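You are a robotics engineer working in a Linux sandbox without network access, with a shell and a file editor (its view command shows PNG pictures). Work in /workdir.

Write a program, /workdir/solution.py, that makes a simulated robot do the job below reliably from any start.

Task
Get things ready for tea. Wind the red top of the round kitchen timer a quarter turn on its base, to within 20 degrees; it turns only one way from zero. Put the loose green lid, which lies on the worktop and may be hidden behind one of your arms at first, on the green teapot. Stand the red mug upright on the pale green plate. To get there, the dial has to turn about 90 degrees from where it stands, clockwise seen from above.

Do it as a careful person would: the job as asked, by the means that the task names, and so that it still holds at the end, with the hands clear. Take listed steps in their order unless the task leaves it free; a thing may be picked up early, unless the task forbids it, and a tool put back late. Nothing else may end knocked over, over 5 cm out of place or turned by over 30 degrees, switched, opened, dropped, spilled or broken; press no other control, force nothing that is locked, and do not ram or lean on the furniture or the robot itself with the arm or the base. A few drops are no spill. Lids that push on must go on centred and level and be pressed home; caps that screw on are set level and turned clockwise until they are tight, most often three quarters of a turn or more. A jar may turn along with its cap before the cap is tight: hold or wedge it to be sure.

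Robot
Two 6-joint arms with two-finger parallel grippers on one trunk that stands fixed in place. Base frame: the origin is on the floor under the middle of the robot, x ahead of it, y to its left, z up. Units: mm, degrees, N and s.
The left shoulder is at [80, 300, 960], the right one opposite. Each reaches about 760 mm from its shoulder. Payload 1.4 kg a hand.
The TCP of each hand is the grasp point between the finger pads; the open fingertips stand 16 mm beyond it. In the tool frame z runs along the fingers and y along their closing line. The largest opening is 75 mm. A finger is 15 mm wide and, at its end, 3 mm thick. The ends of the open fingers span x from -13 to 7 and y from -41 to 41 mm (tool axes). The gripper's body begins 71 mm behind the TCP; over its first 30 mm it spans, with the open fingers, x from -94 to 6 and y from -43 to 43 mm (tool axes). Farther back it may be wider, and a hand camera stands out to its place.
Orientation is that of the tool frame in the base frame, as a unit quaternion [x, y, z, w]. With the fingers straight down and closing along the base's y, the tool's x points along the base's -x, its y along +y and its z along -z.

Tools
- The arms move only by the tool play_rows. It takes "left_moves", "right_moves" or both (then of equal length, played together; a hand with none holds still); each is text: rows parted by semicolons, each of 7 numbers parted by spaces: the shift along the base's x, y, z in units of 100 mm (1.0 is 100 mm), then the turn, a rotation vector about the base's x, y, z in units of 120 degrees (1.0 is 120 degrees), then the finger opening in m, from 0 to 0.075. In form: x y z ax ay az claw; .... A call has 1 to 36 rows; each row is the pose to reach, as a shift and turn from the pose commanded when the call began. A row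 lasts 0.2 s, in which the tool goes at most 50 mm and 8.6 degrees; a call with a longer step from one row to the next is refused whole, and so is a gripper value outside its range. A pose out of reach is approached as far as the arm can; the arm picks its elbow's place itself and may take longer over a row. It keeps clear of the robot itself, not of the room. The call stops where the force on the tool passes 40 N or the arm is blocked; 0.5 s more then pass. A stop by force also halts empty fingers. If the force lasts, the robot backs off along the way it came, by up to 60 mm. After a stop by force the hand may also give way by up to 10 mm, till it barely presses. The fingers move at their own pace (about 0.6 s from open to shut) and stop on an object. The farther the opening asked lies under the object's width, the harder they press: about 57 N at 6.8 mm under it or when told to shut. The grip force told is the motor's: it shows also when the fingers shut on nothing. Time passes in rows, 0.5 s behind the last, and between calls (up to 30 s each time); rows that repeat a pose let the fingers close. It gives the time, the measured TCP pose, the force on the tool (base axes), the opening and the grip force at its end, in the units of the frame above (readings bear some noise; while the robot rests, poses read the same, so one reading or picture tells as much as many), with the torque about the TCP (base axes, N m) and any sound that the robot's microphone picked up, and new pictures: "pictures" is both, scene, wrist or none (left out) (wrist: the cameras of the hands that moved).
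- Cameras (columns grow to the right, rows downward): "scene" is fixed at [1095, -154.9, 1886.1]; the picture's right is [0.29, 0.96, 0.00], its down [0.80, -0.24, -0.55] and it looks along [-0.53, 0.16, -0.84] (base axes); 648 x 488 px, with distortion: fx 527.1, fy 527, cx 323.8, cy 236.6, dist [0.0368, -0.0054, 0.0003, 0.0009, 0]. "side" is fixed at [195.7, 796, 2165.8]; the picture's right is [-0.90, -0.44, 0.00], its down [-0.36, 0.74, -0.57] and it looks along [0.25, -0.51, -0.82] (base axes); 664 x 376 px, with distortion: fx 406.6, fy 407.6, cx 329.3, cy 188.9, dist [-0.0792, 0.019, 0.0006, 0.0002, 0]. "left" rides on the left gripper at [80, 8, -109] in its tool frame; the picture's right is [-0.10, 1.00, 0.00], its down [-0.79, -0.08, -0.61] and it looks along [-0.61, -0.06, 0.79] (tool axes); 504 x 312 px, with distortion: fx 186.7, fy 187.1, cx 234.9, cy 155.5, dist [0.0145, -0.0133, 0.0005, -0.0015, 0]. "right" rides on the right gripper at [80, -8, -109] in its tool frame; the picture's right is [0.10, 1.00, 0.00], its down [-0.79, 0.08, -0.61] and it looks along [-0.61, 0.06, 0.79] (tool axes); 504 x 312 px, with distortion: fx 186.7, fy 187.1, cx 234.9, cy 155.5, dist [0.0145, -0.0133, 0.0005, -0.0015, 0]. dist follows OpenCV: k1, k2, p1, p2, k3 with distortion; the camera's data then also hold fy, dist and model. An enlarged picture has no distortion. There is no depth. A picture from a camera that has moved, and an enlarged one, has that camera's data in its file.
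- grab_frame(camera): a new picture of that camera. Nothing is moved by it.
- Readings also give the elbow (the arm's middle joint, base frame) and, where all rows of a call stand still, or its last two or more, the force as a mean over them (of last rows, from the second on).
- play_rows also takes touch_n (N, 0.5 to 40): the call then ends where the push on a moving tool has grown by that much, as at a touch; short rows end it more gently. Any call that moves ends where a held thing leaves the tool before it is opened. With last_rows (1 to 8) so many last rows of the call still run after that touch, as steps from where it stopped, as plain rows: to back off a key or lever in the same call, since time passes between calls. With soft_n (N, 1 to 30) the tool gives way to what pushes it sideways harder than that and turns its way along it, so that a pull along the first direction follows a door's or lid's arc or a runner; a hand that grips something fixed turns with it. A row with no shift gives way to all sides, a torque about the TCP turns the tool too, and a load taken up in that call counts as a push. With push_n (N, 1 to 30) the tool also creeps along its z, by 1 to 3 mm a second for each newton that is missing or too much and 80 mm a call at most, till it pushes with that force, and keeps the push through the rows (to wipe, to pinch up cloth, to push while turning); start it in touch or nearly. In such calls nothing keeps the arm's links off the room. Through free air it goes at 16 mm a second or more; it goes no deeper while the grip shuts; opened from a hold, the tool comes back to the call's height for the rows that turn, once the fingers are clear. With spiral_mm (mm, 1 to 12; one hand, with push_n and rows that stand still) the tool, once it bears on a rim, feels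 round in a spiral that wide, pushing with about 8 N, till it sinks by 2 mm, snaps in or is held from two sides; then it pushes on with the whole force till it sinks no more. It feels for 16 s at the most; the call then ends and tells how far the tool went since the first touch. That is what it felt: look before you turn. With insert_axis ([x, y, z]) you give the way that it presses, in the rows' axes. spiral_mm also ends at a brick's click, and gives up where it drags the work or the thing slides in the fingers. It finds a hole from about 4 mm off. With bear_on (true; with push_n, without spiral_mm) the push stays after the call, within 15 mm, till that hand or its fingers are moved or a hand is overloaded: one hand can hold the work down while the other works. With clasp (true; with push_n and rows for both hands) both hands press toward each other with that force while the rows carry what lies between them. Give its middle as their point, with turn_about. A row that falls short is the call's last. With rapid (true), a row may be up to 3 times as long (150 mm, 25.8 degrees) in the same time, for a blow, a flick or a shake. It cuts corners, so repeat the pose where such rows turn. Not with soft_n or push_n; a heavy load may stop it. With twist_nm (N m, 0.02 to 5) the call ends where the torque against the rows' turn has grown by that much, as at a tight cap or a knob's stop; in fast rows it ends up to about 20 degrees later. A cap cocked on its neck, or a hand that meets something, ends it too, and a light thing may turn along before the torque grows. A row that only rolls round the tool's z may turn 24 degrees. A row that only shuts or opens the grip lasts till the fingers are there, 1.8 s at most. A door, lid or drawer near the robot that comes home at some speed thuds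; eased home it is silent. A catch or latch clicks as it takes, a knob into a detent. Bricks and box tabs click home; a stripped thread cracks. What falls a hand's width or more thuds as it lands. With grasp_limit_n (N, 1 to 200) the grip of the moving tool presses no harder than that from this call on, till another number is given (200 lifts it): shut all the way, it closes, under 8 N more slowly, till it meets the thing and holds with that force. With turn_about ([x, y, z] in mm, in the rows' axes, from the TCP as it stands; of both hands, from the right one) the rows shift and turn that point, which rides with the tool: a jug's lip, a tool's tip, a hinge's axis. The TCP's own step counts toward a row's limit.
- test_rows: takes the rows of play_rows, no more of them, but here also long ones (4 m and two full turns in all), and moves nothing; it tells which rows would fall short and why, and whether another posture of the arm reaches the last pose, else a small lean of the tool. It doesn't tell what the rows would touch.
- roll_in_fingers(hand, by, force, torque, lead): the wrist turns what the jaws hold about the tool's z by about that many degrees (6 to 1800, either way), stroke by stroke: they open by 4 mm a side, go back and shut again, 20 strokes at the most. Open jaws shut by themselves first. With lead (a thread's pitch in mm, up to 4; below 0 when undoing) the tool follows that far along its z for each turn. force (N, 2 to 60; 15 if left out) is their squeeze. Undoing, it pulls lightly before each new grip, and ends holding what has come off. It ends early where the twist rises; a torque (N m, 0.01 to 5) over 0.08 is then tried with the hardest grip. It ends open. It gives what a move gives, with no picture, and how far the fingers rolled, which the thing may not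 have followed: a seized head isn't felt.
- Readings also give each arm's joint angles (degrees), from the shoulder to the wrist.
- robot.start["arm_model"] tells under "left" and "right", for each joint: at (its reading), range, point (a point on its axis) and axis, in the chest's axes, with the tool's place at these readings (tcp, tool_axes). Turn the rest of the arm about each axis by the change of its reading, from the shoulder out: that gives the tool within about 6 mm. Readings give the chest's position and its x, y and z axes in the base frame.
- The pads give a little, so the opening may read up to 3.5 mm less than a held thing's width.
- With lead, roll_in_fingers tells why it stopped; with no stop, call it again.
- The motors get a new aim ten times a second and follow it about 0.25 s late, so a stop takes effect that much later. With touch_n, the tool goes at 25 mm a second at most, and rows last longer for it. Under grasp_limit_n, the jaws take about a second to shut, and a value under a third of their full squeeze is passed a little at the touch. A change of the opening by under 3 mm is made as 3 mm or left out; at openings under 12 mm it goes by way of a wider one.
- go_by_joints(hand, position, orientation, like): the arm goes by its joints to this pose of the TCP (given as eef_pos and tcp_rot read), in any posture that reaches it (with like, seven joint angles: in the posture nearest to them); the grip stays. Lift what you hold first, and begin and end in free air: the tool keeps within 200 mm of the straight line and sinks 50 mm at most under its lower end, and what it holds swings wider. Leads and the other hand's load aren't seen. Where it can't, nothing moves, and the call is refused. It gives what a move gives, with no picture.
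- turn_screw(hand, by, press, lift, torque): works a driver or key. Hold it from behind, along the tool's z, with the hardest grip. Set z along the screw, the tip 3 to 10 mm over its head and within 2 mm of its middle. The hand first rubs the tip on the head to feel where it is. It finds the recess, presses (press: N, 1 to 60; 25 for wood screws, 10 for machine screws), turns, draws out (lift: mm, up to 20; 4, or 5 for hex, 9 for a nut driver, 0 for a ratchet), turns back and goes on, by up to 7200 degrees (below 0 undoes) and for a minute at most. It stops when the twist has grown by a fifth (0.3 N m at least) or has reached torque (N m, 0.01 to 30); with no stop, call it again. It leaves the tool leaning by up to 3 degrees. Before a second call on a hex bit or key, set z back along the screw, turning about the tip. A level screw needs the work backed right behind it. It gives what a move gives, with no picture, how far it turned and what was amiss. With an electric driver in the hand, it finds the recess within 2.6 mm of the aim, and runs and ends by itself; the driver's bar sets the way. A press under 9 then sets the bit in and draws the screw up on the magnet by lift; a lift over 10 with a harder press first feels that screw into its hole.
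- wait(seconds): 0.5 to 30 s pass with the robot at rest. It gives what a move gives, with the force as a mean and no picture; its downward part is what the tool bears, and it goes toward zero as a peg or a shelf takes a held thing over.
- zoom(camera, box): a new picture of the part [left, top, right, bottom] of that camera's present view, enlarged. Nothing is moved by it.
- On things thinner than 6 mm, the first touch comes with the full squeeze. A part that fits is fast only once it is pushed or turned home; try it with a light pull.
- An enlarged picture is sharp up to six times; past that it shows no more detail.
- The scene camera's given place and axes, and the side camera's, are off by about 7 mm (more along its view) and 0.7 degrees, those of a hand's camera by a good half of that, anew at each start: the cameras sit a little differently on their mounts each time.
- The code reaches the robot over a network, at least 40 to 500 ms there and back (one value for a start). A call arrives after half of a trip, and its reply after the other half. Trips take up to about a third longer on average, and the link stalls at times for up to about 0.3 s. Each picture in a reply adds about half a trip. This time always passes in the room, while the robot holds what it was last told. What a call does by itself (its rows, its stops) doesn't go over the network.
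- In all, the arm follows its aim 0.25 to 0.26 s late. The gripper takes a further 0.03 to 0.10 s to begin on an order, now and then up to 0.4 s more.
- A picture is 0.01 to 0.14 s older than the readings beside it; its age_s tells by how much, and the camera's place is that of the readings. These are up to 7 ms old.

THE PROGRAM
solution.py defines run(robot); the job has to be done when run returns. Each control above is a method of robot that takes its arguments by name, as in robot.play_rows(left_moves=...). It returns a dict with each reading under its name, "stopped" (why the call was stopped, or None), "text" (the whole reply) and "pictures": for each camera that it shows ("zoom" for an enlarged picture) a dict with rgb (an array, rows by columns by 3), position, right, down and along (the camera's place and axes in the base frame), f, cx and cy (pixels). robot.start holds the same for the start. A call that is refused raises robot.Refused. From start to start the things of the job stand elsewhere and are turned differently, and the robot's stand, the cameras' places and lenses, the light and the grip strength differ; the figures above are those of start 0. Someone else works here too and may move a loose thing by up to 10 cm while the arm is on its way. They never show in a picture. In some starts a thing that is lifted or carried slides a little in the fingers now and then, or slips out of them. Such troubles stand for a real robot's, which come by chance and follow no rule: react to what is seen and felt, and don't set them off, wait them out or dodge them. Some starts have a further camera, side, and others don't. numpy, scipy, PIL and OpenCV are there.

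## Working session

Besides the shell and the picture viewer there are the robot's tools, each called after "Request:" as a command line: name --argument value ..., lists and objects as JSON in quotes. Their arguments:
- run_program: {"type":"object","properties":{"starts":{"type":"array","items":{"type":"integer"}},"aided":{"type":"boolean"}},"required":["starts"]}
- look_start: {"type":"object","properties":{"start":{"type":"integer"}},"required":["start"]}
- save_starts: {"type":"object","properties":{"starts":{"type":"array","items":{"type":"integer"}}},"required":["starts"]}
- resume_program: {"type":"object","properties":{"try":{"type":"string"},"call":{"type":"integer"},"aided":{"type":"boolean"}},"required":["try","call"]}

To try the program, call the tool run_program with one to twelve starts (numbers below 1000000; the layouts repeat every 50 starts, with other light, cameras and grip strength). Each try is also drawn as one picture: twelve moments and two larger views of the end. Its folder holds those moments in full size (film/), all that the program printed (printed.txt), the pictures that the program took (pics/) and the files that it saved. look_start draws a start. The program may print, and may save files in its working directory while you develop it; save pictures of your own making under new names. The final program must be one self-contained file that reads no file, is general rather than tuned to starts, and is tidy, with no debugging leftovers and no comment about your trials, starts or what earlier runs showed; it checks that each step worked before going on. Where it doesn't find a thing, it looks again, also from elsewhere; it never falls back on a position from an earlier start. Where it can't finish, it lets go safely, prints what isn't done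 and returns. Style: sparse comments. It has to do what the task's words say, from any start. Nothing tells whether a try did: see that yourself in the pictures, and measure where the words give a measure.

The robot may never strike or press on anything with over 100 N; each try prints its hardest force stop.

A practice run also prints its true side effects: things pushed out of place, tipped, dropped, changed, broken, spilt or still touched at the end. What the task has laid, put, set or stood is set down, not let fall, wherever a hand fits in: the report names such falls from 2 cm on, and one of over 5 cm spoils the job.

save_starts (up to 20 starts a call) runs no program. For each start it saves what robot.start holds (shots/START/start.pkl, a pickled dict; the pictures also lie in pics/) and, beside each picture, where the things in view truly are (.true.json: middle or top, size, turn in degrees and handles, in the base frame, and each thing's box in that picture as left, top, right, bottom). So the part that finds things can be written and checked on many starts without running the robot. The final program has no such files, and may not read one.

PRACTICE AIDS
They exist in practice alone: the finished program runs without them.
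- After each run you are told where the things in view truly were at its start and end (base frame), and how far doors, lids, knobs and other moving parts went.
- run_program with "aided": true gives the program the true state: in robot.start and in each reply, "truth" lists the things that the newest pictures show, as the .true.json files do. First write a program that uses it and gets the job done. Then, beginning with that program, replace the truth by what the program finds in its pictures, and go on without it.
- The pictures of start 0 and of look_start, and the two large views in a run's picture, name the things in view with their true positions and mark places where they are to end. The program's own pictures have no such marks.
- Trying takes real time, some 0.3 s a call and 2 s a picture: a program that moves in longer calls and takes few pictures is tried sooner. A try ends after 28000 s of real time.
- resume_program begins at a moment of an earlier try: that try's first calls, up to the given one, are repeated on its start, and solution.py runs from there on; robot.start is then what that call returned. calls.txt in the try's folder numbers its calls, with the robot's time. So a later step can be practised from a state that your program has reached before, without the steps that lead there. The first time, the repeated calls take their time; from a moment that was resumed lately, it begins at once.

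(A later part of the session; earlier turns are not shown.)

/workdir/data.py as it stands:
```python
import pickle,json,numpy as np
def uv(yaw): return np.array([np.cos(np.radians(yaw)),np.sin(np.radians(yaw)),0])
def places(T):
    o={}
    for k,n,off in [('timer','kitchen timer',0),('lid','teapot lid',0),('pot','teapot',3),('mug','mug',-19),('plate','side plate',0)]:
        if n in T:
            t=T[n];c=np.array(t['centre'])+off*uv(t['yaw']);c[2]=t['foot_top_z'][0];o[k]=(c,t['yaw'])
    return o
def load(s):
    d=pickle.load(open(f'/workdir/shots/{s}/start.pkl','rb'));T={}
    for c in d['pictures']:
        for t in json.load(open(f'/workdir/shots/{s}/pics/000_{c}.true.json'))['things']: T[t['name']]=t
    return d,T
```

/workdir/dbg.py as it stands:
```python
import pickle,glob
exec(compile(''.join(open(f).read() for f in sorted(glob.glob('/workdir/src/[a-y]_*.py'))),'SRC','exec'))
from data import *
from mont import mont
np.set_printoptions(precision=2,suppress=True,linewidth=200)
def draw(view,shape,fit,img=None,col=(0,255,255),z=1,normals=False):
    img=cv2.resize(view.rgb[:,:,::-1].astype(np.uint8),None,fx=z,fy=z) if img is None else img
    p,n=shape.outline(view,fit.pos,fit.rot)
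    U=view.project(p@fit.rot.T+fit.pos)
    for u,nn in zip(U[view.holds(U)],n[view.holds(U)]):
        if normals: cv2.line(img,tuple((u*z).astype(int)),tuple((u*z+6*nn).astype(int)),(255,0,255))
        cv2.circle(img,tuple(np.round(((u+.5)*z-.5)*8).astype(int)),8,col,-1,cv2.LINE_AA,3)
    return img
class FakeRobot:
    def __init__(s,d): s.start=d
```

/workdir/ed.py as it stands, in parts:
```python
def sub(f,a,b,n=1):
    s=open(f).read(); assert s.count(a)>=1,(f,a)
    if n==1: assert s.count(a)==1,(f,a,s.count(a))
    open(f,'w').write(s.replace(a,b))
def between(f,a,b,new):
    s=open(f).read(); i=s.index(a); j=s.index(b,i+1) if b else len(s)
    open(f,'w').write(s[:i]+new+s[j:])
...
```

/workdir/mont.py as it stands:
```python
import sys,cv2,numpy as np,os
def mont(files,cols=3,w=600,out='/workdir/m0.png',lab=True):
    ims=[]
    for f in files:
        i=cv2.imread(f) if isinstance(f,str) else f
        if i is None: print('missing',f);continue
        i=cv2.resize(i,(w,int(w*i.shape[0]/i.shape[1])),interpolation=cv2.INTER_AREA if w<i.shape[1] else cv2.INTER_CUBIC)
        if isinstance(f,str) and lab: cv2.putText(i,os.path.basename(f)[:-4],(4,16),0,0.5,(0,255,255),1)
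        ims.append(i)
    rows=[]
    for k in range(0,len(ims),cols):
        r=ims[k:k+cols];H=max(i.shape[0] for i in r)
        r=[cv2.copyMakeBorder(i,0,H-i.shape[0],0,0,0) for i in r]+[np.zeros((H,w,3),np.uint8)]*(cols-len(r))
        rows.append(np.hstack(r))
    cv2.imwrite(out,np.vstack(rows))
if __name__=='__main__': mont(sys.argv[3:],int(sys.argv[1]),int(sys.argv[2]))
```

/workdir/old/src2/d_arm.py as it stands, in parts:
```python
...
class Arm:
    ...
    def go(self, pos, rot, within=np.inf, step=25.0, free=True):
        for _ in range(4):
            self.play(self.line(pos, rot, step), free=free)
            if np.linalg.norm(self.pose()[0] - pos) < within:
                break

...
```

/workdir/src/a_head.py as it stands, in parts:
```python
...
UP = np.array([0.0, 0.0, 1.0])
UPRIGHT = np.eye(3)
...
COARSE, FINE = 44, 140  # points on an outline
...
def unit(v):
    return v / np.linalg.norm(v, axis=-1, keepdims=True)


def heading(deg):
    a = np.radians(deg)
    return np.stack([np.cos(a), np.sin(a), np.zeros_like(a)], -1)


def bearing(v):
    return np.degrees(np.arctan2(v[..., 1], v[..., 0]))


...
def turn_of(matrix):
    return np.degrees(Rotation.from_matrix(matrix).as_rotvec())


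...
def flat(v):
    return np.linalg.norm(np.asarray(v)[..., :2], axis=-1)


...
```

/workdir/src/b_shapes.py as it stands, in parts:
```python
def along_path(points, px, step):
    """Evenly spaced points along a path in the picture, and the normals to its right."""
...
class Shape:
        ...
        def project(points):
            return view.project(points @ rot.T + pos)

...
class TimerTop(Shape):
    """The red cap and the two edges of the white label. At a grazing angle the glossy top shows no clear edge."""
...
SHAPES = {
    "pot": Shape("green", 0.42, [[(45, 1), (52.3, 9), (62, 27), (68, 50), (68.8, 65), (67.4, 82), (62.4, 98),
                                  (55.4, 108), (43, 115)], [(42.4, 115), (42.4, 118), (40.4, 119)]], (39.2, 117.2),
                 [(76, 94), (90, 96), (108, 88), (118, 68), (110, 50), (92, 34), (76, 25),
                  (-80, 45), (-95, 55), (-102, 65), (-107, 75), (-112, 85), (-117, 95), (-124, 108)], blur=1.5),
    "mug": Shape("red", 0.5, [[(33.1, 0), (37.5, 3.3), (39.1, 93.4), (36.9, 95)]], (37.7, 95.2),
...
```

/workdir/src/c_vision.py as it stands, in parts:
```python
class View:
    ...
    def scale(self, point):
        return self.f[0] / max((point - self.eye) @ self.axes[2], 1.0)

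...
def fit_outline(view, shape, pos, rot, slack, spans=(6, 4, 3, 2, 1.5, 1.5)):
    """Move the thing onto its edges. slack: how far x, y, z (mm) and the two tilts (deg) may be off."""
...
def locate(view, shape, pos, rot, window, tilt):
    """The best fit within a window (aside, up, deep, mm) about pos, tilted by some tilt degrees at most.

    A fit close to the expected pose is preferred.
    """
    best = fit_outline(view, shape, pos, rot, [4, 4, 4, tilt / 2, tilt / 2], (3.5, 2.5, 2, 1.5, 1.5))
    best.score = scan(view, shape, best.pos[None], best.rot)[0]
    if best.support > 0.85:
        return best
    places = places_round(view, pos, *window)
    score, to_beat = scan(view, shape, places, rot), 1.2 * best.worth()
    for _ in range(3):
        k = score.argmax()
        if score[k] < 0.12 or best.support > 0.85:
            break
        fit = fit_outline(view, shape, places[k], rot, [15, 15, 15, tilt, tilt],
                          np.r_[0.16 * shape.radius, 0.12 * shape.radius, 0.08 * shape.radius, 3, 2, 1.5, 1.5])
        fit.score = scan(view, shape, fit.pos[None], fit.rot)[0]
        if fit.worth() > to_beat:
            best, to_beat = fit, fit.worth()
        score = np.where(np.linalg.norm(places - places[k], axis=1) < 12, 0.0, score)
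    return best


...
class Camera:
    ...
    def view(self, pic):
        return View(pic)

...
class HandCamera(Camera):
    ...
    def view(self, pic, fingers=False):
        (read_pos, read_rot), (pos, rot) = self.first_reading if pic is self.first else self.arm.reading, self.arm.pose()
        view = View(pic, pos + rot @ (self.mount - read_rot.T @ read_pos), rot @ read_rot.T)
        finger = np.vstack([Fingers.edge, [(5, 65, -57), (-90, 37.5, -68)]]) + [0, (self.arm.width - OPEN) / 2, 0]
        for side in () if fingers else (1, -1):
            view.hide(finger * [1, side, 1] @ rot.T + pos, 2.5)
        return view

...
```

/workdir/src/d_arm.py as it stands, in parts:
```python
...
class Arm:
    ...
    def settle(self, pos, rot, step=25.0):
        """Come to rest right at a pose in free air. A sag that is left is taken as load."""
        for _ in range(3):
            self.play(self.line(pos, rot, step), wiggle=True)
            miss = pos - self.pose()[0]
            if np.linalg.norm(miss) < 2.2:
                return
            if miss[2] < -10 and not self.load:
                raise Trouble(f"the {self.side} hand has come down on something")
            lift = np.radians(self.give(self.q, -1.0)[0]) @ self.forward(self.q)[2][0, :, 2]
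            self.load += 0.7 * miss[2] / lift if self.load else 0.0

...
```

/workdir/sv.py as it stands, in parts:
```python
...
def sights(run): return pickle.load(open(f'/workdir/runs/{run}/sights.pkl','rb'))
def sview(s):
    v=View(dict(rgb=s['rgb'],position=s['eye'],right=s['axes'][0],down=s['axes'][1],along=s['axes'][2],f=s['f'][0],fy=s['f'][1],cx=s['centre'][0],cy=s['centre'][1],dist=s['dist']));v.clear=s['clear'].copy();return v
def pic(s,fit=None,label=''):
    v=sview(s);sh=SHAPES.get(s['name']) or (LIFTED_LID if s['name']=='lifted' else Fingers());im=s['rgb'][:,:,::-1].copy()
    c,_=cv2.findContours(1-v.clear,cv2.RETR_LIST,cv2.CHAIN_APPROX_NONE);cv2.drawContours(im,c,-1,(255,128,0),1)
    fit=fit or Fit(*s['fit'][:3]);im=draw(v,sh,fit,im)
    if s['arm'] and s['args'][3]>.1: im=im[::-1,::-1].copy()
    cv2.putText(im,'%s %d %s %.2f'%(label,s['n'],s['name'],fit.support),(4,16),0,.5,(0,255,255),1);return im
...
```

```bash
cd /workdir && cut -c1-220 runs/028_start27/trace.txt | head -120
```

```text
  1   2.0   play l 7 by [-30.   0. 114.] err [0.3 0.5 2.7] q [ 0.  3. 96. 65. 90. -1.] F [7.2 0.  1.8]  
  3   3.3   see fingers far off [-0.6  3.   1.5] tilt [ 0. -0.] sup 0.95 score 0.70 
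  3   3.3 mount left True [ 0.9 -3.   1.4]
  4   5.6   play r 7 by [-30.    0.  115.5] err [-0.4  0.4  1.6] q [-0.  3. 96. 66. 90. -0.] F [ 1.5 -1.7 -1.5]  
  6   6.9   see fingers far off [-1.3 -0.3  2.8] tilt [0. 0.] sup 1.00 score 0.94 
  6   6.9 mount right True [1.6 0.3 2.7]
  8   6.9   see pot far off [-17.4 -15.    0.2] tilt [ 0. -0.] sup 0.72 score 0.67 
  8   6.9 confirm scene pot [ 670.5 -143.1  900. ] (array([12.1,  5.9,  0.5]), np.float64(255.0), np.float64(0.43)) | true [ 641.1 -163.9  899.5] yaw -107.0 tilt 0
  9   6.9   see mug far off [-12.4 -13.6  12.6] tilt [0. 0.] sup 0.72 score 0.87 
  9   6.9 confirm scene mug [685. 130. 900.] (array([16.6, 14.2,  0.5]), np.float64(100.0), np.float64(0.47)) | true [668.6 116.2 899.5] yaw 98.0 tilt 0
 10   6.9   see plate far off [-17.4 -21.6  16.8] tilt [0. 0.] sup 1.00 score 0.99 
 10   6.9 confirm scene plate [668.9 471.1 900. ] (array([20.2, 26.7,  0. ]), np.float64(0.0), np.float64(0.0)) | true [647. 449. 900.] yaw -25.0 tilt 0
 11   6.9   see lid far off [-2.5 -0.5  1.2] tilt [ 0. -0.] sup 0.90 score 0.98 
 11   6.9 confirm scene lid [ 725. -400.  900.] (array([9.7, 2.9, 0. ]), np.float64(0.0), np.float64(0.0)) | true [ 714. -403.  900.] yaw -101.0 tilt 0
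 12   6.9   see timer far off [-16.  -19.2  13.4] tilt [0. 0.] sup 0.47 score 0.73 
 12   6.9 confirm scene timer [580. 155. 900.] None | true [560. 136. 900.] yaw -20.0 tilt 0
 13   6.9   see timer far off [ 2.1 -2.7 -0.7] tilt [-0.  0.] sup 0.25 score 0.46 
 13   6.9 confirm scene timer [635.  80. 900.] None | true [560. 136. 900.] yaw -20.0 tilt 0
 14   6.9   see timer far off [ -3.1 -12.9   0.2] tilt [-0. -0.] sup 0.13 score 0.28 
 14   6.9 confirm scene timer [675. 150. 900.] None | true [560. 136. 900.] yaw -20.0 tilt 0
 15  13.5   play r 7 by [131.1  -0.2  -7.7] err [0.1 0.1 0.2] q [ 0. 12. 62. 78. 90. -0.] F [-2.   0.  -3.5]  
 18  13.5   see timer wrist off [-0.5 -0.4  4.5] tilt [ 1.4 -0. ] sup 1.00 score 1.00 
 18  13.5 confirm right timer [565. 140. 900.] (array([10.1, 13.3,  0. ]), np.float64(0.0), np.float64(0.0)) | true [560. 136. 900.] yaw -20.0 tilt 0
 18  13.5 plan_stroke ['left', 46.0, 38.5, 51.5]
 19  18.3   play r 7 by [-130.3   -0.1    4.8] err [-0.4  0.2  0. ] q [  0. -40. 114.  51.  90.  -0.] F [0.1 0.1 2.1]  
 20  22.3   play l 13 by [ 187.5 -216.8 -126.8] err [ 0.8  1.  -0.1] q [ 37.  38.  57.  72. 134.  70.] F [ 6.7 -7.2  2.8]  
 22  22.3   see timer far off [ 2.  -2.4 -0.4] tilt [-0.  0.] sup 0.24 score 0.45 
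 22  22.3 confirm scene timer [635.1  79.3 900. ] None | true [560. 136. 900.] yaw -20.0 tilt 0
 23  22.3   see timer far off [ 2.1 -1.8  0. ] tilt [-0.  0.] sup 0.10 score 0.29 
 23  22.3 confirm scene timer [670.1 139.3 900. ] None | true [560. 136. 900.] yaw -20.0 tilt 0
 24  22.3   see timer wrist off [34.8  6.6 -9.1] tilt [-3.9 -1.1] sup 0.75 score 0.84 
 26  24.6   see timer wrist off [-0.7  0.2  0.5] tilt [-3.1 -1.2] sup 0.76 score 0.84 
 26  24.6 RECOVER Outdated the timer is hard to reach
 26  24.6 plan_stroke ['left', 46.0, 28.5, 51.5]
 27  27.4   play l 5 by [74.3 54.6 17. ] err [-0.5 -1.5 -3.4] q [ 26.  36.  59.  52. 125.  45.] F [ 2.6 -2.9  1.1]  
 29  27.4   see timer wrist off [-38.1 -38.   24.6] tilt [-3.3 -5.5] sup 0.94 score 0.76 
 31  29.4   see timer wrist off [-1.  -0.3 -0.1] tilt [-3.2 -4.8] sup 0.95 score 0.76 
 31  29.4 RECOVER Outdated the timer keeps moving
 31  29.4 plan_stroke ['left', 46.0, 38.3, 51.5]
 32  33.3   play l 11 by [-62.5 -59.  -20.7] err [0.5 1.8 2.2] q [ 36.  38.  58.  67. 132.  70.] F [-6.5  5.9 -4.3]  
 34  33.3   see timer far off [ 2.3 -3.  -1.4] tilt [-0.  0.] sup 0.11 score 0.40 
 34  33.3 confirm scene timer [670.1 139.3 900. ] None | true [560. 136. 900.] yaw -20.0 tilt 0
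 35  33.3   see timer far off [ 1.9 -2.4 -0.4] tilt [-0.  0.] sup 0.24 score 0.46 
 35  33.3 confirm scene timer [635.1  79.3 900. ] None | true [560. 136. 900.] yaw -20.0 tilt 0
 36  33.3   see timer wrist off [ -0.1 -10.9  18.4] tilt [-3.7 -4.9] sup 1.00 score 0.87 
 38  35.7   see timer wrist off [-0.8 -0.1 -0.2] tilt [-3.6 -4.2] sup 1.00 score 0.87 
 39  38.1   play l 5 by [53.4 38.  14.9] err [ 3.1 -2.5  2.9] q [ 29.  41.  50.  62. 130.  61.] F [ 3.1 -2.9  1.2]  
 40  38.1   see timer wrist off [7.7 4.9 4.6] tilt [-1.4 -2.7] sup 0.95 score 0.88 
 42  39.5   see timer wrist off [-0.1 -0.  -0.2] tilt [-1.3 -2.5] sup 0.95 score 0.87 
 43  43.8   play l 2 by [1.2 8.7 1.6] err [-0.4 -1.3  3. ] q [ 28.  38.  54.  59. 129.  58.] F [ 3.1 -1.3  2.3] W 
 44  46.8   play l 2 by [ 0.4  1.3 -3. ] err [-0.2 -1.9 -0.3] q [ 28.  39.  54.  58. 129.  59.] F [ 3.6 -3.   1.7] W 
 45  46.8   see timer wrist off [ 1.2 -0.7  1.4] tilt [-0.7 -1.9] sup 0.89 score 0.84 
 46  51.7   play l 5 by [ -0.7   2.  -30.4] err [-0.7 -0.1  0.2] q [ 28.  36.  65.  49. 129.  59.] F [-1.3  1.1 -0.5] W 
 47  51.7   see timer wrist off [-0.3  0.6 -0.7] tilt [-0.5 -1.2] sup 0.98 score 0.87 
 48  51.7   see timer far off [ 3.6 -1.4  1.7] tilt [ 0. -0.] sup 0.29 score 0.45 
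 48  51.7 DIAL 0 zero 249 unchecked 0 marks [0.7 0.8 0.7] | true 0.0 base -20.0
 49  54.1   grip 0.0 -> 61.0 17.0
 50  61.7   play l 34 by [-0.6  2.5 -0. ] err [-2.3  4.4  9.8] q [20. 19. 95. 13. 94.  5.] F [-6.3  2.   0.6]  
 51  62.8   grip 75.0 -> 75.0 0.1
 52  64.2   play l 4 by [-0.  0. 34.] err [-0.2  0.5 -5.4] q [20. 19. 89. 20. 93.  5.] F [ 0.1 -0.2 -2.5]  
 53  64.2   see timer wrist off [-2.3  4.5 12.2] tilt [-0.7 -1.6] sup 0.98 score 0.68 
 55  65.7   see timer wrist off [-0.  -0.  -0.2] tilt [-0.7 -1.4] sup 1.00 score 0.68 
 56  65.7   see timer far off [ -1.8 -10.9   9.1] tilt [0. 0.] sup 0.29 score 0.37 
 56  65.7 DIAL 49 zero 200 unchecked 51 marks [0.] | true 49.3 base -22.0
 56  65.7 plan_stroke ['left', 46.0, 38.3, 54.0]
 57  72.2   play l 16 by [-25.6 -18.6  28.1] err [ 0.1  1.3 -0.3] q [ 31.  35.  52.  66. 130.  61.] F [-1.4  1.4 -1.1]  
 59  72.2   see pot far off [-13.5 -13.4   0.9] tilt [ 0. -0.] sup 0.73 score 0.64 
 59  72.2 confirm scene pot [ 665.9 -145.3  900. ] (array([12.2,  5.8,  0.5]), np.float64(255.0), np.float64(0.42)) | true [ 641.1 -163.9  899.5] yaw -107.0 tilt 0
 60  72.2   see timer wrist off [  4.2  -8.8 -12.1] tilt [-0.5 -0.6] sup 0.97 score 0.79 
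 62  74.4   see timer wrist off [ 0.   0.1 -0. ] tilt [-0.5 -0.6] sup 0.94 score 0.79 
 63  77.3   play l 4 by [ 26.8   9.8 -35.7] err [-0.9  0.4 -9.6] q [ 28.  36.  60.  54. 129.  58.] F [-7.9  4.9 -2.8]  
 64  77.3   see timer wrist off [1.8 2.6 0.3] tilt [ 0.  -0.9] sup 0.88 score 0.81 
 65  81.6   play l 4 by [  1.7   2.1 -22.2] err [-0.7 -1.1  1.1] q [ 28.  35.  68.  46. 129.  57.] F [ 0.1 -1.4  0.5] W 
 66  81.6   see timer wrist off [-0.   0.2 -0.2] tilt [ 0.1 -0.2] sup 0.96 score 0.87 
 67  81.6   see timer far off [ 5.  -2.8  1.7] tilt [ 0. -0.] sup 0.27 score 0.47 
 67  81.6 DIAL 48 zero 201 unchecked 0 marks [0.7 0.8] | true 47.7 base -22.0
 68  84.4   grip 0.0 -> 61.3 17.0
      TRUTH moved kitchen timer [562.0, 134.0, 917.0] [564.0, 133.0, 917.0] -26.0 0
 69  92.3   play l 35 by [-0.5  2.6 -0. ] err [-1.8  3.3 10.1] q [19. 19. 97. 10. 90.  3.] F [-0.8  1.9  3.1]  
 70  93.3   grip 75.0 -> 75.0 0.0
 71  94.8   play l 4 by [-0.  0. 34.] err [ 0.4  1.6 -4.7] q [19. 18. 91. 17. 90.  3.] F [ 1.2  0.4 -1.8]  
 72  94.8   see timer wrist off [-2.   3.4 12.8] tilt [-0.3 -0.1] sup 0.96 score 0.66 
 74  96.3   see timer wrist off [ 0.1 -0.  -0.1] tilt [-0.3  0. ] sup 0.95 score 0.66 
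 75  96.3   see timer far off [  0.4 -15.1  11. ] tilt [ 0. -0.] sup 0.34 score 0.45 
 75  96.3 DIAL 99 zero 150 unchecked 54 marks [0.] | true 95.3 base -27.0
 76 100.3   play l 14 by [-224.9  185.6  130.1] err [ 0.5 -0.3  1.1] q [ -8. -38. 112.  43.  80.  -4.] F [-0.3 -1.3 -1.4]  
 77 100.3   see timer far off [ -2.8 -19.2  15.2] tilt [ 0. -0.] sup 0.62 score 0.90 
 77 100.3 DIAL 101 zero 148 unchecked 54 marks [0.] | true 94.9 base -27.0
 78 105.5   play r 18 by [186.2 361.4 -91.1] err [ 0.6 -1.7  0.6] q [ 37.  38.  53.  47.  75. -16.] F [-2.4 -2.8 -1.4]  
 79 105.5   see timer wrist off [34.5 18.6  2.9] tilt [1.6 0.8] sup 1.00 score 0.96 
 81 107.0   see timer wrist off [-0.1 -0.2  0. ] tilt [1.5 0.7] sup 1.00 score 0.96 
 81 107.0 DIAL 94 zero 149 unchecked 0 marks [0.9] | true 94.3 base -27.0
 81 107.0 RECOVER Trouble no hand can take the lid to its place
 82 111.8   play r 14 by [-151.7 -343.6   92.3] err [-0.1  0.8  2.7] q [  5. -34. 111.  46.  94.   4.] F [ 0.  -0.4  1.1]  
 84 111.8   see timer far off [  3.1 -17.3   1.6] tilt [0. 0.] sup 0.16 score 0.36 
 84 111.8 confirm scene timer [670.1 149.3 900. ] None | true [565. 132. 900.] yaw -27.0 tilt 0
 85 111.8   see timer far off [-5.8  3.3 -1.7] tilt [-0. -0.] sup 0.24 score 0.37 
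 85 111.8 confirm scene timer [645.1  74.3 900. ] None | true [565. 132. 900.] yaw -27.0 tilt 0
 85 111.8 RECOVER Trouble no hand can take the lid to its place
 86 114.7   play r 3 by [ 0.1 -0.8 -2.7] err [-0.1  1.3  0.6] q [  5. -34. 112.  46.  94.   4.] F [ 0.4 -0.5  1.8]  
 88 114.7   see timer far off [  3.2 -10.8  -0.8] tilt [-0.  0.] sup 0.17 score 0.39 
 88 114.7 confirm scene timer [670.1 149.3 900. ] None | true [565. 132. 900.] yaw -27.0 tilt 0
 89 114.7   see timer far off [-2.4  1.9 -0.2] tilt [-0. -0.] sup 0.20 score 0.35 
 89 114.7 confirm scene timer [640.1  74.3 900. ] None | true [565. 132. 900.] yaw -27.0 tilt 0
 89 114.7 RECOVER Trouble no hand can take the lid to its place
 90 117.5   play r 3 by [ 0.1 -1.3 -0.6] err [-0.5  0.8 -0.2] q [  5. -34. 112.  46.  93.   4.] F [-0.8  1.8 -0.4]  
 92 117.5   see timer far off [-1.7  0.1 -1.8] tilt [-0.  0.] sup 0.16 score 0.39 
 92 117.5 confirm scene timer [670.1 149.3 900. ] None | true [565. 132. 900.] yaw -27.0 tilt 0
 93 117.5   see timer far off [-2.5  2.  -0.2] tilt [-0. -0.] sup 0.21 score 0.35 
 93 117.5 confirm scene timer [640.1  74.3 900. ] None | true [565. 132. 900.] yaw -27.0 tilt 0
 93 117.5 RECOVER Trouble no hand can take the mug to its place
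 94 121.0   play r 3 by [ 0.5 -0.8  0.2] err [-0.   0.3 -0. ] q [  5. -34. 112.  46.  93.   4.] F [ 0.9 -0.8  2.9]  
 96 121.0   see timer far off [-1.2 -0.3 -1.9] tilt [-0.  0.] sup 0.14 score 0.38 
 96 121.0 confirm scene timer [670.1 149.3 900. ] None | true [565. 132. 900.] yaw -27.0 tilt 0
 97 121.0   see timer far off [-2.3  1.8 -0.2] tilt [-0. -0.] sup 0.23 score 0.35 
 97 121.0 confirm scene timer [640.1  74.3 900. ] None | true [565. 132. 900.] yaw -27.0 tilt 0
 97 121.0 RECOVER Trouble no hand can take the mug to its place
 98 124.0   play r 3 by [ 0.  -0.3  0. ] err [ 0.5  0.5 -2. ] q [  5. -33. 112.  46.  94.   4.] F [ 1.7 -0.1  0.5]  
100 124.0   see timer far off [  1.9 -12.   -0.1] tilt [ 0. -0.] sup 0.17 score 0.40 
100 124.0 confirm scene timer [670.1 149.3 900. ] None | true [565. 132. 900.] yaw -27.0 tilt 0
```

```bash
cd /workdir && cat sv.py | head -50; python sv.py 028_start27 12 18 24 26 29 31
```

```text
from dbg import *
import sys
def sights(run): return pickle.load(open(f'/workdir/runs/{run}/sights.pkl','rb'))
def sview(s):
    v=View(dict(rgb=s['rgb'],position=s['eye'],right=s['axes'][0],down=s['axes'][1],along=s['axes'][2],f=s['f'][0],fy=s['f'][1],cx=s['centre'][0],cy=s['centre'][1],dist=s['dist']));v.clear=s['clear'].copy();return v
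def pic(s,fit=None,label=''):
    v=sview(s);sh=SHAPES.get(s['name']) or (LIFTED_LID if s['name']=='lifted' else Fingers());im=s['rgb'][:,:,::-1].copy()
    c,_=cv2.findContours(1-v.clear,cv2.RETR_LIST,cv2.CHAIN_APPROX_NONE);cv2.drawContours(im,c,-1,(255,128,0),1)
    fit=fit or Fit(*s['fit'][:3]);im=draw(v,sh,fit,im)
    if s['arm'] and s['args'][3]>.1: im=im[::-1,::-1].copy()
    cv2.putText(im,'%s %d %s %.2f'%(label,s['n'],s['name'],fit.support),(4,16),0,.5,(0,255,255),1);return im
if __name__=='__main__':
    N=[int(a) for a in sys.argv[2:]];mont([pic(s) for s in sights(sys.argv[1]) if s['n'] in N],4,490)
```

View /workdir/m0.png

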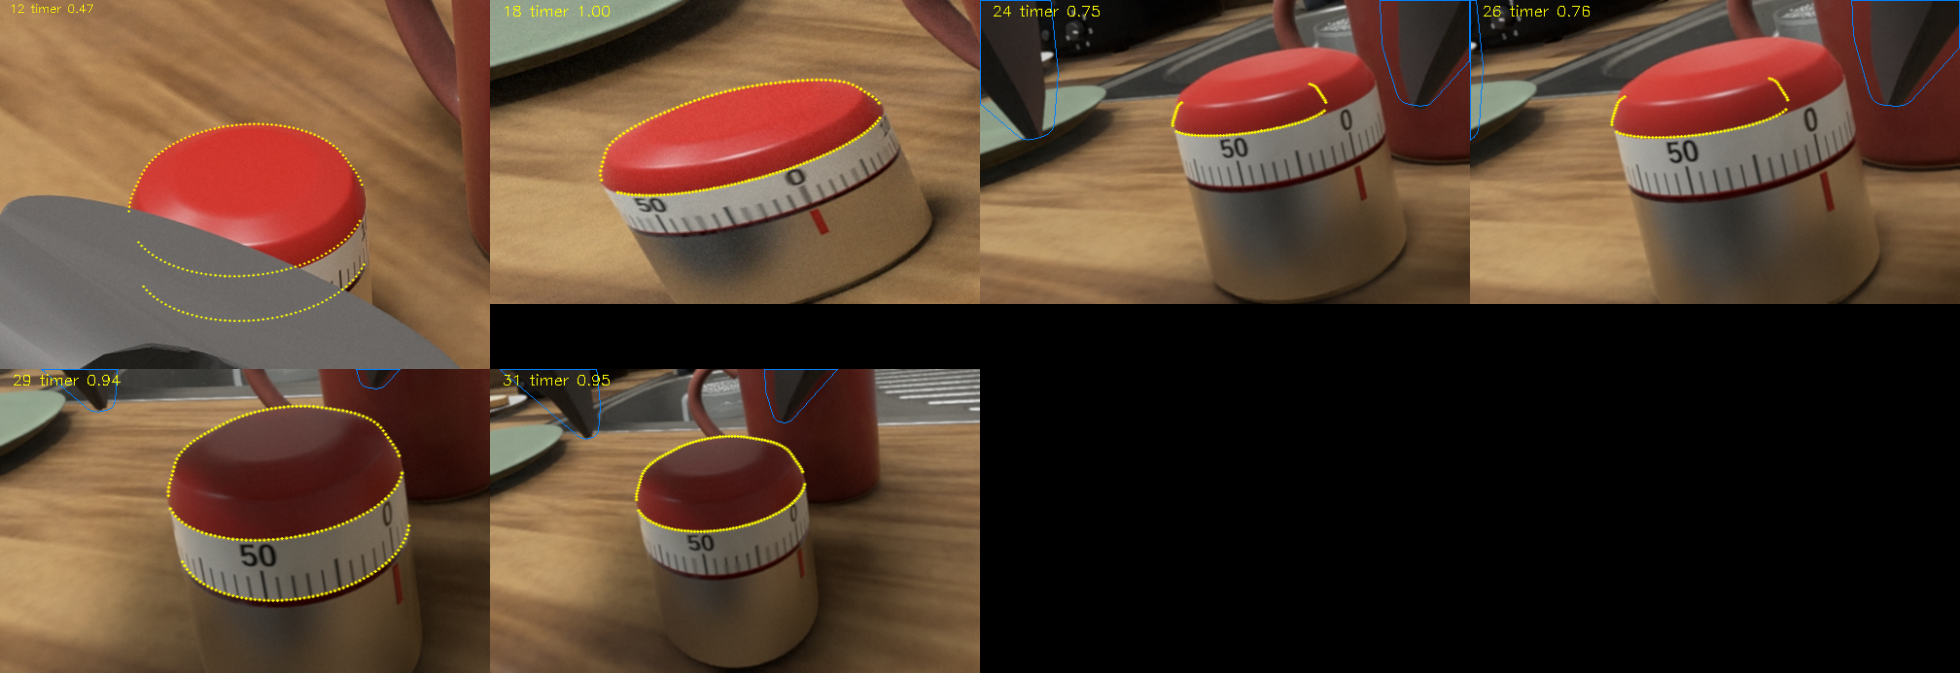

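```bash
cd /workdir && cat dbg.py | head -40; ls runs/*/sights.pkl | wc -l; cat > t34.py <<'E'
# robustness of locate on recorded wrist views, from perturbed expectations
from sv import *
import glob,sys,os,time
from multiprocessing import Pool
name=sys.argv[1]; N=int(sys.argv[2]) if len(sys.argv)>2 else 3
def corpus():
    f=f'/tmp/corp_{name}.pkl'
    if os.path.exists(f): return pickle.load(open(f,'rb'))
    out=[]
    for r in sorted(glob.glob('runs/0[2-9]*/sights.pkl')):
        run=r.split('/')[1]; last=None
        for s in sights(run):
            if s['name']==name and s['args'][3]>.1 and s['args'][2][0]==36 and s['fit'][2]>.8 and s['arm']:
                if last is not None and np.linalg.norm(s['eye']-last)<8: continue
                last=s['eye']; s['run']=run; s.pop('T'); out.append(s)
    pickle.dump(out,open(f,'wb')); return out
C=corpus()
def one(k):
    s=C[k];v=sview(s);rg=np.random.default_rng(k);res=[]
    for j in range(N):
        p=s['fit'][0]+rg.uniform(-1,1,3)*[28,28,18]
        f=locate(v,SHAPES[name],p,UPRIGHT,(36,27,36),4.0)
        m=SHAPES[name].middle
        res.append((k,np.linalg.norm(f.pos+f.rot@m-s['fit'][0]-s['fit'][1]@m),f.support,f.score,p))
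    return res
if __name__=='__main__':
    t=time.time()
    with Pool(2) as P: R=sum(P.map(one,range(len(C))),[])
    e=np.array([r[1] for r in R]);su=np.array([r[2] for r in R]);ok=su>=SHAPES[name].enough
    print(len(C),'views; n',len(R),'median',np.median(e).round(2),'>3',(ok&(e>3)).sum(),'>8',(ok&(e>8)).sum(),'rejected',(~ok).sum(),'mean sup',su[e<3].mean().round(3),'t',round(time.time()-t))
    bad=[r for r in R if r[1]>8]
    for r in bad[:30]: print(C[r[0]]['run'],C[r[0]]['n'],'err %.1f sup %.2f score %.2f | was %.2f %.2f'%(r[1],r[2],r[3],*C[r[0]]['fit'][2:]))
    if bad: mont([pic(C[r[0]],locate(sview(C[r[0]]),SHAPES[name],r[4],UPRIGHT,(36,27,36),4.0)) for r in bad[:12]],4,400)
E
python t34.py timer 3
```

```text
import pickle,glob
exec(compile(''.join(open(f).read() for f in sorted(glob.glob('/workdir/src/[a-y]_*.py'))),'SRC','exec'))
from data import *
from mont import mont
np.set_printoptions(precision=2,suppress=True,linewidth=200)
def draw(view,shape,fit,img=None,col=(0,255,255),z=1,normals=False):
    img=cv2.resize(view.rgb[:,:,::-1].astype(np.uint8),None,fx=z,fy=z) if img is None else img
    p,n=shape.outline(view,fit.pos,fit.rot)
    U=view.project(p@fit.rot.T+fit.pos)
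    for u,nn in zip(U[view.holds(U)],n[view.holds(U)]):
        if normals: cv2.line(img,tuple((u*z).astype(int)),tuple((u*z+6*nn).astype(int)),(255,0,255))
        cv2.circle(img,tuple(np.round(((u+.5)*z-.5)*8).astype(int)),8,col,-1,cv2.LINE_AA,3)
    return img
class FakeRobot:
    def __init__(s,d): s.start=d
26
253 views; n 759 median 0.23 >3 39 >8 23 rejected 0 mean sup 0.976 t 49
020_start4 65 err 19.6 sup 0.93 score 0.82 | was 0.85 0.89
020_start4 65 err 35.0 sup 0.92 score 0.89 | was 0.85 0.89
020_start4 65 err 35.3 sup 0.93 score 0.88 | was 0.85 0.89
020_start4 84 err 26.7 sup 0.95 score 0.91 | was 0.85 0.87
020_start4 84 err 26.6 sup 0.95 score 0.91 | was 0.85 0.87
020_start4 84 err 26.6 sup 0.94 score 0.91 | was 0.85 0.87
020_start4 101 err 28.3 sup 0.95 score 0.94 | was 0.84 0.86
020_start4 101 err 28.3 sup 0.95 score 0.94 | was 0.84 0.86
020_start4 101 err 28.1 sup 0.93 score 0.94 | was 0.84 0.86
020_start4 120 err 31.6 sup 0.95 score 0.94 | was 0.84 0.85
020_start4 120 err 31.3 sup 0.94 score 0.95 | was 0.84 0.85
020_start4 120 err 31.3 sup 0.94 score 0.95 | was 0.84 0.85
020_start4 139 err 35.5 sup 0.94 score 0.89 | was 0.83 0.89
020_start4 139 err 35.6 sup 0.94 score 0.88 | was 0.83 0.89
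020_start4 139 err 35.5 sup 0.94 score 0.88 | was 0.83 0.89
020_start8 26 err 25.5 sup 0.87 score 0.87 | was 0.83 0.90
020_start8 26 err 27.3 sup 0.96 score 0.97 | was 0.83 0.90
020_start8 26 err 27.3 sup 0.96 score 0.97 | was 0.83 0.90
020_start8 49 err 31.1 sup 0.95 score 0.88 | was 0.84 0.91
020_start8 49 err 31.0 sup 0.94 score 0.88 | was 0.84 0.91
020_start8 49 err 31.3 sup 0.95 score 0.88 | was 0.84 0.91
028_start27 36 err 28.1 sup 0.79 score 0.86 | was 1.00 0.87
028_start27 36 err 64.2 sup 0.71 score 0.90 | was 1.00 0.87
```

View /workdir/m0.png

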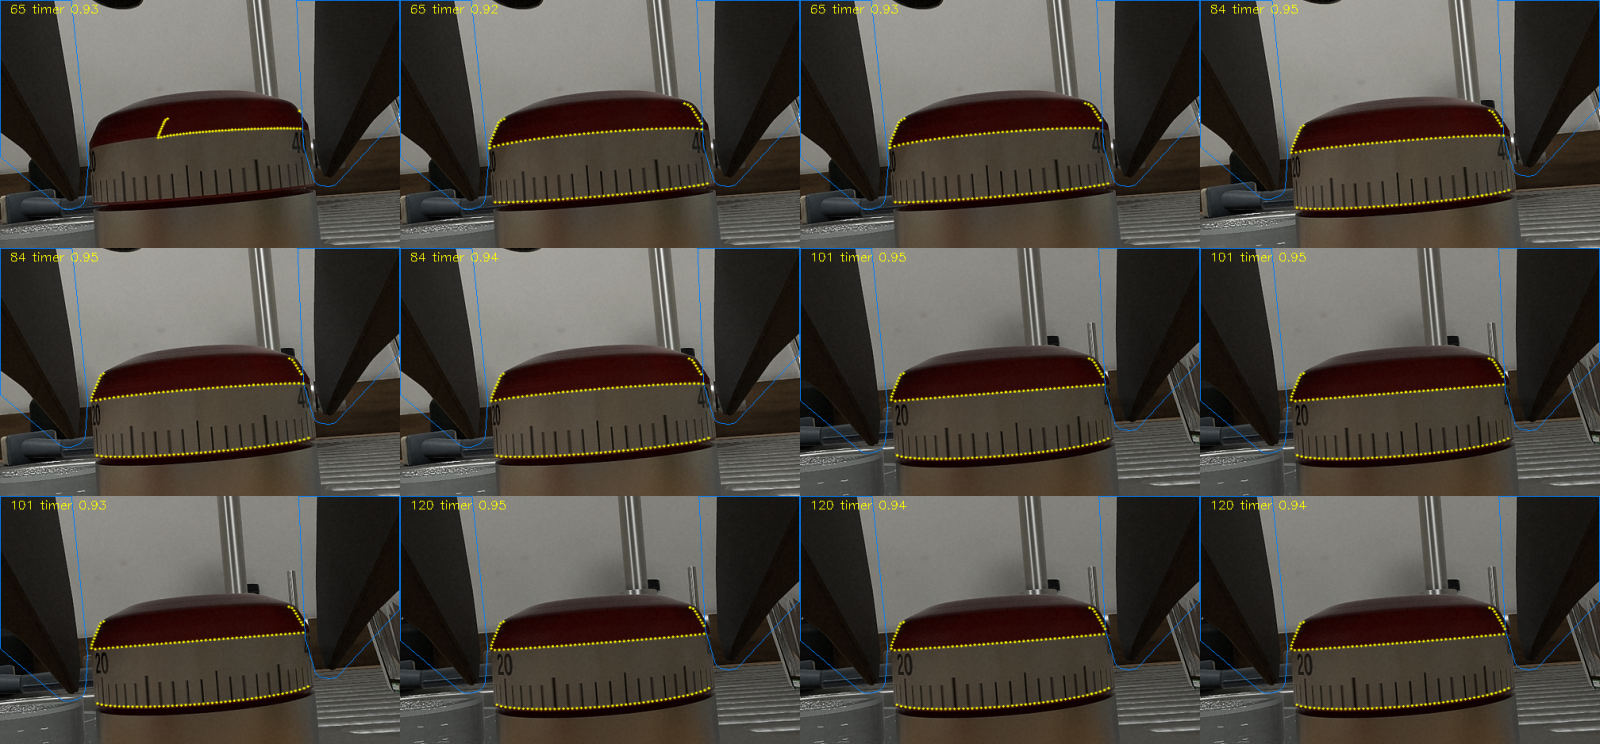

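```bash
cd /workdir && mkdir -p old/src5 && cp src/* old/src5/ && python - <<'E'
from ed import *
between(B,'class TimerTop','class Fingers','''class TimerTop(Shape):
    """The red cap and the edges of the white label. At a grazing angle the glossy top shows no clear edge."""

    def outline(self, view, pos, rot, count=FINE):
        points, normals = super().outline(view, pos, rot, count * 3 // 2)
        eye = rot.T @ (view.eye - pos)
        keep = (points[:, 2] > 50.8) & (points[:, 2] < (58.0 if eye[2] < 61.0 + 0.25 * flat(eye) else np.inf))
        front = 31.0 * heading(bearing(eye) + np.linspace(70, -70, 40))
        edges = [(front + 50.5 * UP, 260.0)]
        if count == FINE and view.scale(pos) > 1.6:
            left, right = 31.0 * heading(bearing(eye) + np.degrees(np.arccos(31.0 / max(flat(eye), 40.0))) * np.array([-1, 1]))
            edges += [(front[::-1] + 36.1 * UP, 260.0), (left + np.outer([37, 50], UP), 130.0), (right + np.outer([50, 37], UP), 130.0)]
        found = [along_path(edge, view.project(edge @ rot.T + pos), gap * view.scale(pos) / count) for edge, gap in edges]
        return np.vstack([points[keep]] + [p for p, _ in found]), np.vstack([normals[keep]] + [n for _, n in found])


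''')
E
cat ed.py; cat src/b_shapes.py | sed -n 55,80p; python - <<'E'
import pickle
C=pickle.load(open('/tmp/corp_timer.pkl','rb'))
C=[s for s in C if not (s['run'].startswith('020') and s['fit'][2]<.87)]
import sys; sys.path.insert(0,'/workdir')
from sv import *
S=sights('028_start27')
s=[x for x in S if x['n']==24][0]; v=sview(s)
f=locate(v,SHAPES['timer'],*s['args']); print(f.pos,f.support,f.score)
s2=dict(s); s2['fit']=(f.pos,f.rot,f.support,f.score); s2['run']='028_start27'
if f.support>.8: C.append(s2)
pickle.dump(C,open('/tmp/corp_timer.pkl','wb'))
im=draw(v,SHAPES['timer'],f,z=2,normals=True); cv2.imwrite('/workdir/m1.png',im)
E
python t34.py timer 3
```

```text
def sub(f,a,b,n=1):
    s=open(f).read(); assert s.count(a)>=1,(f,a)
    if n==1: assert s.count(a)==1,(f,a,s.count(a))
    open(f,'w').write(s.replace(a,b))
def between(f,a,b,new):
    s=open(f).read(); i=s.index(a); j=s.index(b,i+1) if b else len(s)
    open(f,'w').write(s[:i]+new+s[j:])
A,B,C,D,P,J=['/workdir/src/'+x for x in ('a_head.py','b_shapes.py','c_vision.py','d_arm.py','e_plan.py','f_job.py')]
        share = (self.mouth[1] - eye[2]) / (points[:, 2] - eye[2] + 1e-9)
        return (share > 0) & (flat(eye + share[:, None] * (points - eye)) < self.mouth[0])


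class TimerTop(Shape):
    """The red cap and the edges of the white label. At a grazing angle the glossy top shows no clear edge."""

    def outline(self, view, pos, rot, count=FINE):
        points, normals = super().outline(view, pos, rot, count * 3 // 2)
        eye = rot.T @ (view.eye - pos)
        keep = (points[:, 2] > 50.8) & (points[:, 2] < (58.0 if eye[2] < 61.0 + 0.25 * flat(eye) else np.inf))
        front = 31.0 * heading(bearing(eye) + np.linspace(70, -70, 40))
        edges = [(front + 50.5 * UP, 260.0)]
        if count == FINE and view.scale(pos) > 1.6:
            left, right = 31.0 * heading(bearing(eye) + np.degrees(np.arccos(31.0 / max(flat(eye), 40.0))) * np.array([-1, 1]))
            edges += [(front[::-1] + 36.1 * UP, 260.0), (left + np.outer([37, 50], UP), 130.0), (right + np.outer([50, 37], UP), 130.0)]
        found = [along_path(edge, view.project(edge @ rot.T + pos), gap * view.scale(pos) / count) for edge, gap in edges]
        return np.vstack([points[keep]] + [p for p, _ in found]), np.vstack([normals[keep]] + [n for _, n in found])


class Fingers:
    """The open fingers' edges as the hand's camera sees them, in the tool frame."""
    colour, radius, blur, shown, middle, mouth, in_mouth = "dark", 20.0, 0.6, 0.5, np.zeros(3), None, Shape.in_mouth
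    edge = np.array([(-30.7, 37.5, -21.5), (-5.1, 37.5, 13.7), (7.1, 37.5, 13.7), (7.7, 40, 13.7), (7.4, 45.1, -12.7),
                     (7.4, 53.3, -32.1)])

[559.44 110.21 911.05] 0.9621212121212122 0.8321656515431959
245 views; n 735 median 0.64 >3 6 >8 0 rejected 3 mean sup 0.865 t 59
022_start17 15 err 12.1 sup 0.50 score 0.81 | was 0.98 0.85
028_start27 36 err 64.5 sup 0.36 score 0.90 | was 1.00 0.87
028_start27 24 err 67.6 sup 0.26 score 0.75 | was 0.96 0.83
```

View /workdir/m1.png

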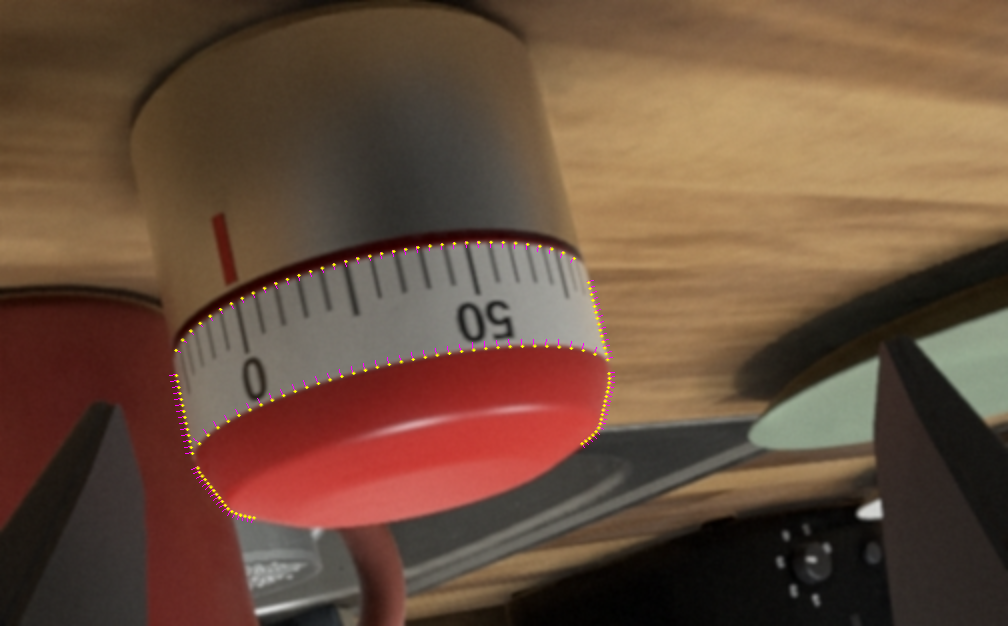

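```bash
cd /workdir && cat > t35.py <<'E'
from sv import *
C=pickle.load(open('/tmp/corp_timer.pkl','rb'))
sh=SHAPES['timer'];D=[]
for s in C[::2]:
    v=sview(s);f=fit_outline(v,sh,s['fit'][0],s['fit'][1],[4,4,4,2,2],(3.5,2.5,2,1.5,1.5))
    d=f.pos+f.rot@sh.middle-s['fit'][0]-s['fit'][1]@sh.middle; a=unit(s['fit'][0]+sh.middle-v.eye)
    D.append((np.linalg.norm(s['fit'][0]+sh.middle-v.eye),v.scale(f.pos),d@a,np.linalg.norm(d-(d@a)*a),np.linalg.norm(turn_of(f.rot@s['fit'][1].T)),f.support,s['fit'][2]))
D=np.array(D)
for lo,hi in((0,130),(130,160),(160,200),(200,500)):
    m=(D[:,0]>=lo)&(D[:,0]<hi); print(lo,hi,m.sum(),D[m].mean(0),D[m].std(0)[2:5],'min sup',D[m,5].min())
E
python t35.py
```

```text
/workdir/t35.py:10: RuntimeWarning: Mean of empty slice.
  m=(D[:,0]>=lo)&(D[:,0]<hi); print(lo,hi,m.sum(),D[m].mean(0),D[m].std(0)[2:5],'min sup',D[m,5].min())
numpy/_core/_methods.py:136: RuntimeWarning: invalid value encountered in divide
  ret = um.true_divide(
numpy/_core/_methods.py:222: RuntimeWarning: Degrees of freedom <= 0 for slice
  ret = _var(a, axis=axis, dtype=dtype, out=out, ddof=ddof,
numpy/_core/_methods.py:180: RuntimeWarning: invalid value encountered in divide
  arrmean = um.true_divide(arrmean, div, out=arrmean,
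numpy/_core/_methods.py:211: RuntimeWarning: invalid value encountered in divide
  ret = um.true_divide(
Traceback (most recent call last):
  File "/workdir/t35.py", line 10, in <module>
    m=(D[:,0]>=lo)&(D[:,0]<hi); print(lo,hi,m.sum(),D[m].mean(0),D[m].std(0)[2:5],'min sup',D[m,5].min())
                                                                                            ~~~~~~~~~~^^
ValueError: zero-size array to reduction operation minimum which has no identity
```

```bash
cd /workdir && sed -i 's/for lo,hi in((0,130),(130,160),(160,200),(200,500))/for lo,hi in((0,150),(150,170),(170,200),(200,500))/' t35.py && python t35.py
```

```text
0 150 69 [141.35   3.47   0.49   0.1    0.29   0.84   0.97] [0.44 0.08 0.21] min sup 0.7101449275362319
150 170 15 [154.45   2.71   0.44   0.08   0.22   0.88   0.98] [0.47 0.07 0.19] min sup 0.7878787878787878
170 200 27 [182.39   3.19   0.47   0.07   0.21   0.88   0.99] [0.54 0.08 0.15] min sup 0.7943262411347518
200 500 12 [229.74   3.1    0.32   0.22   0.37   0.91   0.98] [1.19 0.39 0.4 ] min sup 0.8345864661654135
```

```bash
cd /workdir && python - <<'E'
from ed import *
sub(C,'''    for _ in range(3):
        k = score.argmax()''','''    for _ in range(4):
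        k = score.argmax()''')
sub(C,'axis=1) < 12, 0.0, score)','axis=1) < 16, 0.0, score)')
E
python t34.py timer 4; cat > t36.py <<'E'
from sv import *
import glob
sh=SHAPES['timer'];D=[]
for r in sorted(glob.glob('runs/02[2-9]*/sights.pkl')):
    run=r.split('/')[1]
    for s in sights(run):
        if s['name']=='timer' and s['args'][3]<.1:
            t=s['T']['kitchen timer']['centre']
            f=locate(sview(s),sh,*s['args']); D.append((flat(f.pos-t),s['fit'][2],f.support,f.score))
D=np.array(D); m=D[:,0]<55
print(np.sort(D[m,1]).round(2));print(np.sort(D[m,2]).round(2));print('false',np.sort(D[~m,2]).round(2))
E
python t36.py
```

```text
245 views; n 980 median 0.64 >3 8 >8 0 rejected 1 mean sup 0.866 t 79
028_start27 36 err 64.5 sup 0.36 score 0.90 | was 1.00 0.87
[0.05 0.06 0.06 0.08 0.1  0.13 0.13 0.15 0.18 0.2  0.23 0.25 0.26 0.27 0.27 0.27 0.28 0.29 0.29 0.29 0.3  0.3  0.31 0.31 0.32 0.34 0.37 0.38 0.39 0.4  0.4  0.4  0.4  0.41 0.41 0.41 0.41 0.42 0.42
 0.42 0.43 0.43 0.44 0.44 0.45 0.45 0.47 0.47 0.48 0.48 0.49 0.52 0.53 0.53 0.53 0.53 0.53 0.54 0.57 0.58 0.58 0.59 0.6  0.6  0.6  0.62 0.62 0.62 0.62 0.63 0.65 0.66 0.66 0.66 0.66 0.68 0.69 0.69
 0.7  0.7  0.7  0.71 0.71 0.72 0.72 0.72 0.72 0.73 0.73 0.77 0.78 0.79 0.8  0.82 0.82 0.82 0.83 0.83 0.83 0.84 0.84 0.84 0.84 0.85 0.86 0.87 0.88 0.89 0.9  0.91 0.92 0.92 0.93 0.94 0.94 0.94 0.94
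 0.94 0.94 0.94 0.95 0.95 0.95 0.96 0.96 0.96 0.96 0.96 0.96 0.96 0.96 0.96 0.96 0.97 0.97 0.97 0.97 0.97 0.97 0.97 0.97 0.97 0.97 0.97 0.97 0.97 0.97 0.97 0.98 0.98 0.98 0.99]
[0.07 0.08 0.08 0.09 0.09 0.1  0.11 0.16 0.18 0.2  0.21 0.22 0.22 0.22 0.22 0.23 0.23 0.25 0.25 0.25 0.27 0.28 0.29 0.3  0.31 0.31 0.35 0.35 0.35 0.36 0.36 0.37 0.38 0.39 0.39 0.4  0.42 0.43 0.43
 0.44 0.44 0.44 0.45 0.45 0.45 0.45 0.46 0.46 0.46 0.46 0.46 0.47 0.47 0.48 0.48 0.48 0.48 0.48 0.49 0.51 0.51 0.51 0.51 0.51 0.51 0.53 0.53 0.54 0.54 0.55 0.55 0.56 0.56 0.56 0.57 0.57 0.57 0.58
 0.58 0.58 0.58 0.59 0.59 0.59 0.6  0.6  0.6  0.63 0.66 0.66 0.68 0.74 0.74 0.74 0.75 0.75 0.76 0.77 0.77 0.77 0.78 0.78 0.79 0.79 0.81 0.83 0.84 0.85 0.86 0.87 0.87 0.88 0.89 0.9  0.91 0.91 0.92
 0.92 0.92 0.92 0.92 0.92 0.92 0.92 0.92 0.93 0.93 0.93 0.93 0.93 0.93 0.93 0.93 0.94 0.94 0.94 0.95 0.95 0.95 0.95 0.95 0.95 0.95 0.95 0.95 0.96 0.96 0.96 0.96 0.96 0.96 0.97]
false [0.08 0.12 0.13 0.13 0.13 0.13 0.14 0.14 0.14 0.14 0.14 0.14 0.14 0.14 0.14 0.14 0.14 0.14 0.15 0.15 0.15 0.16 0.16 0.16 0.16 0.16 0.16 0.16 0.16 0.16 0.17 0.17 0.17 0.18 0.18 0.18 0.19 0.2  0.21
 0.21 0.22]
```

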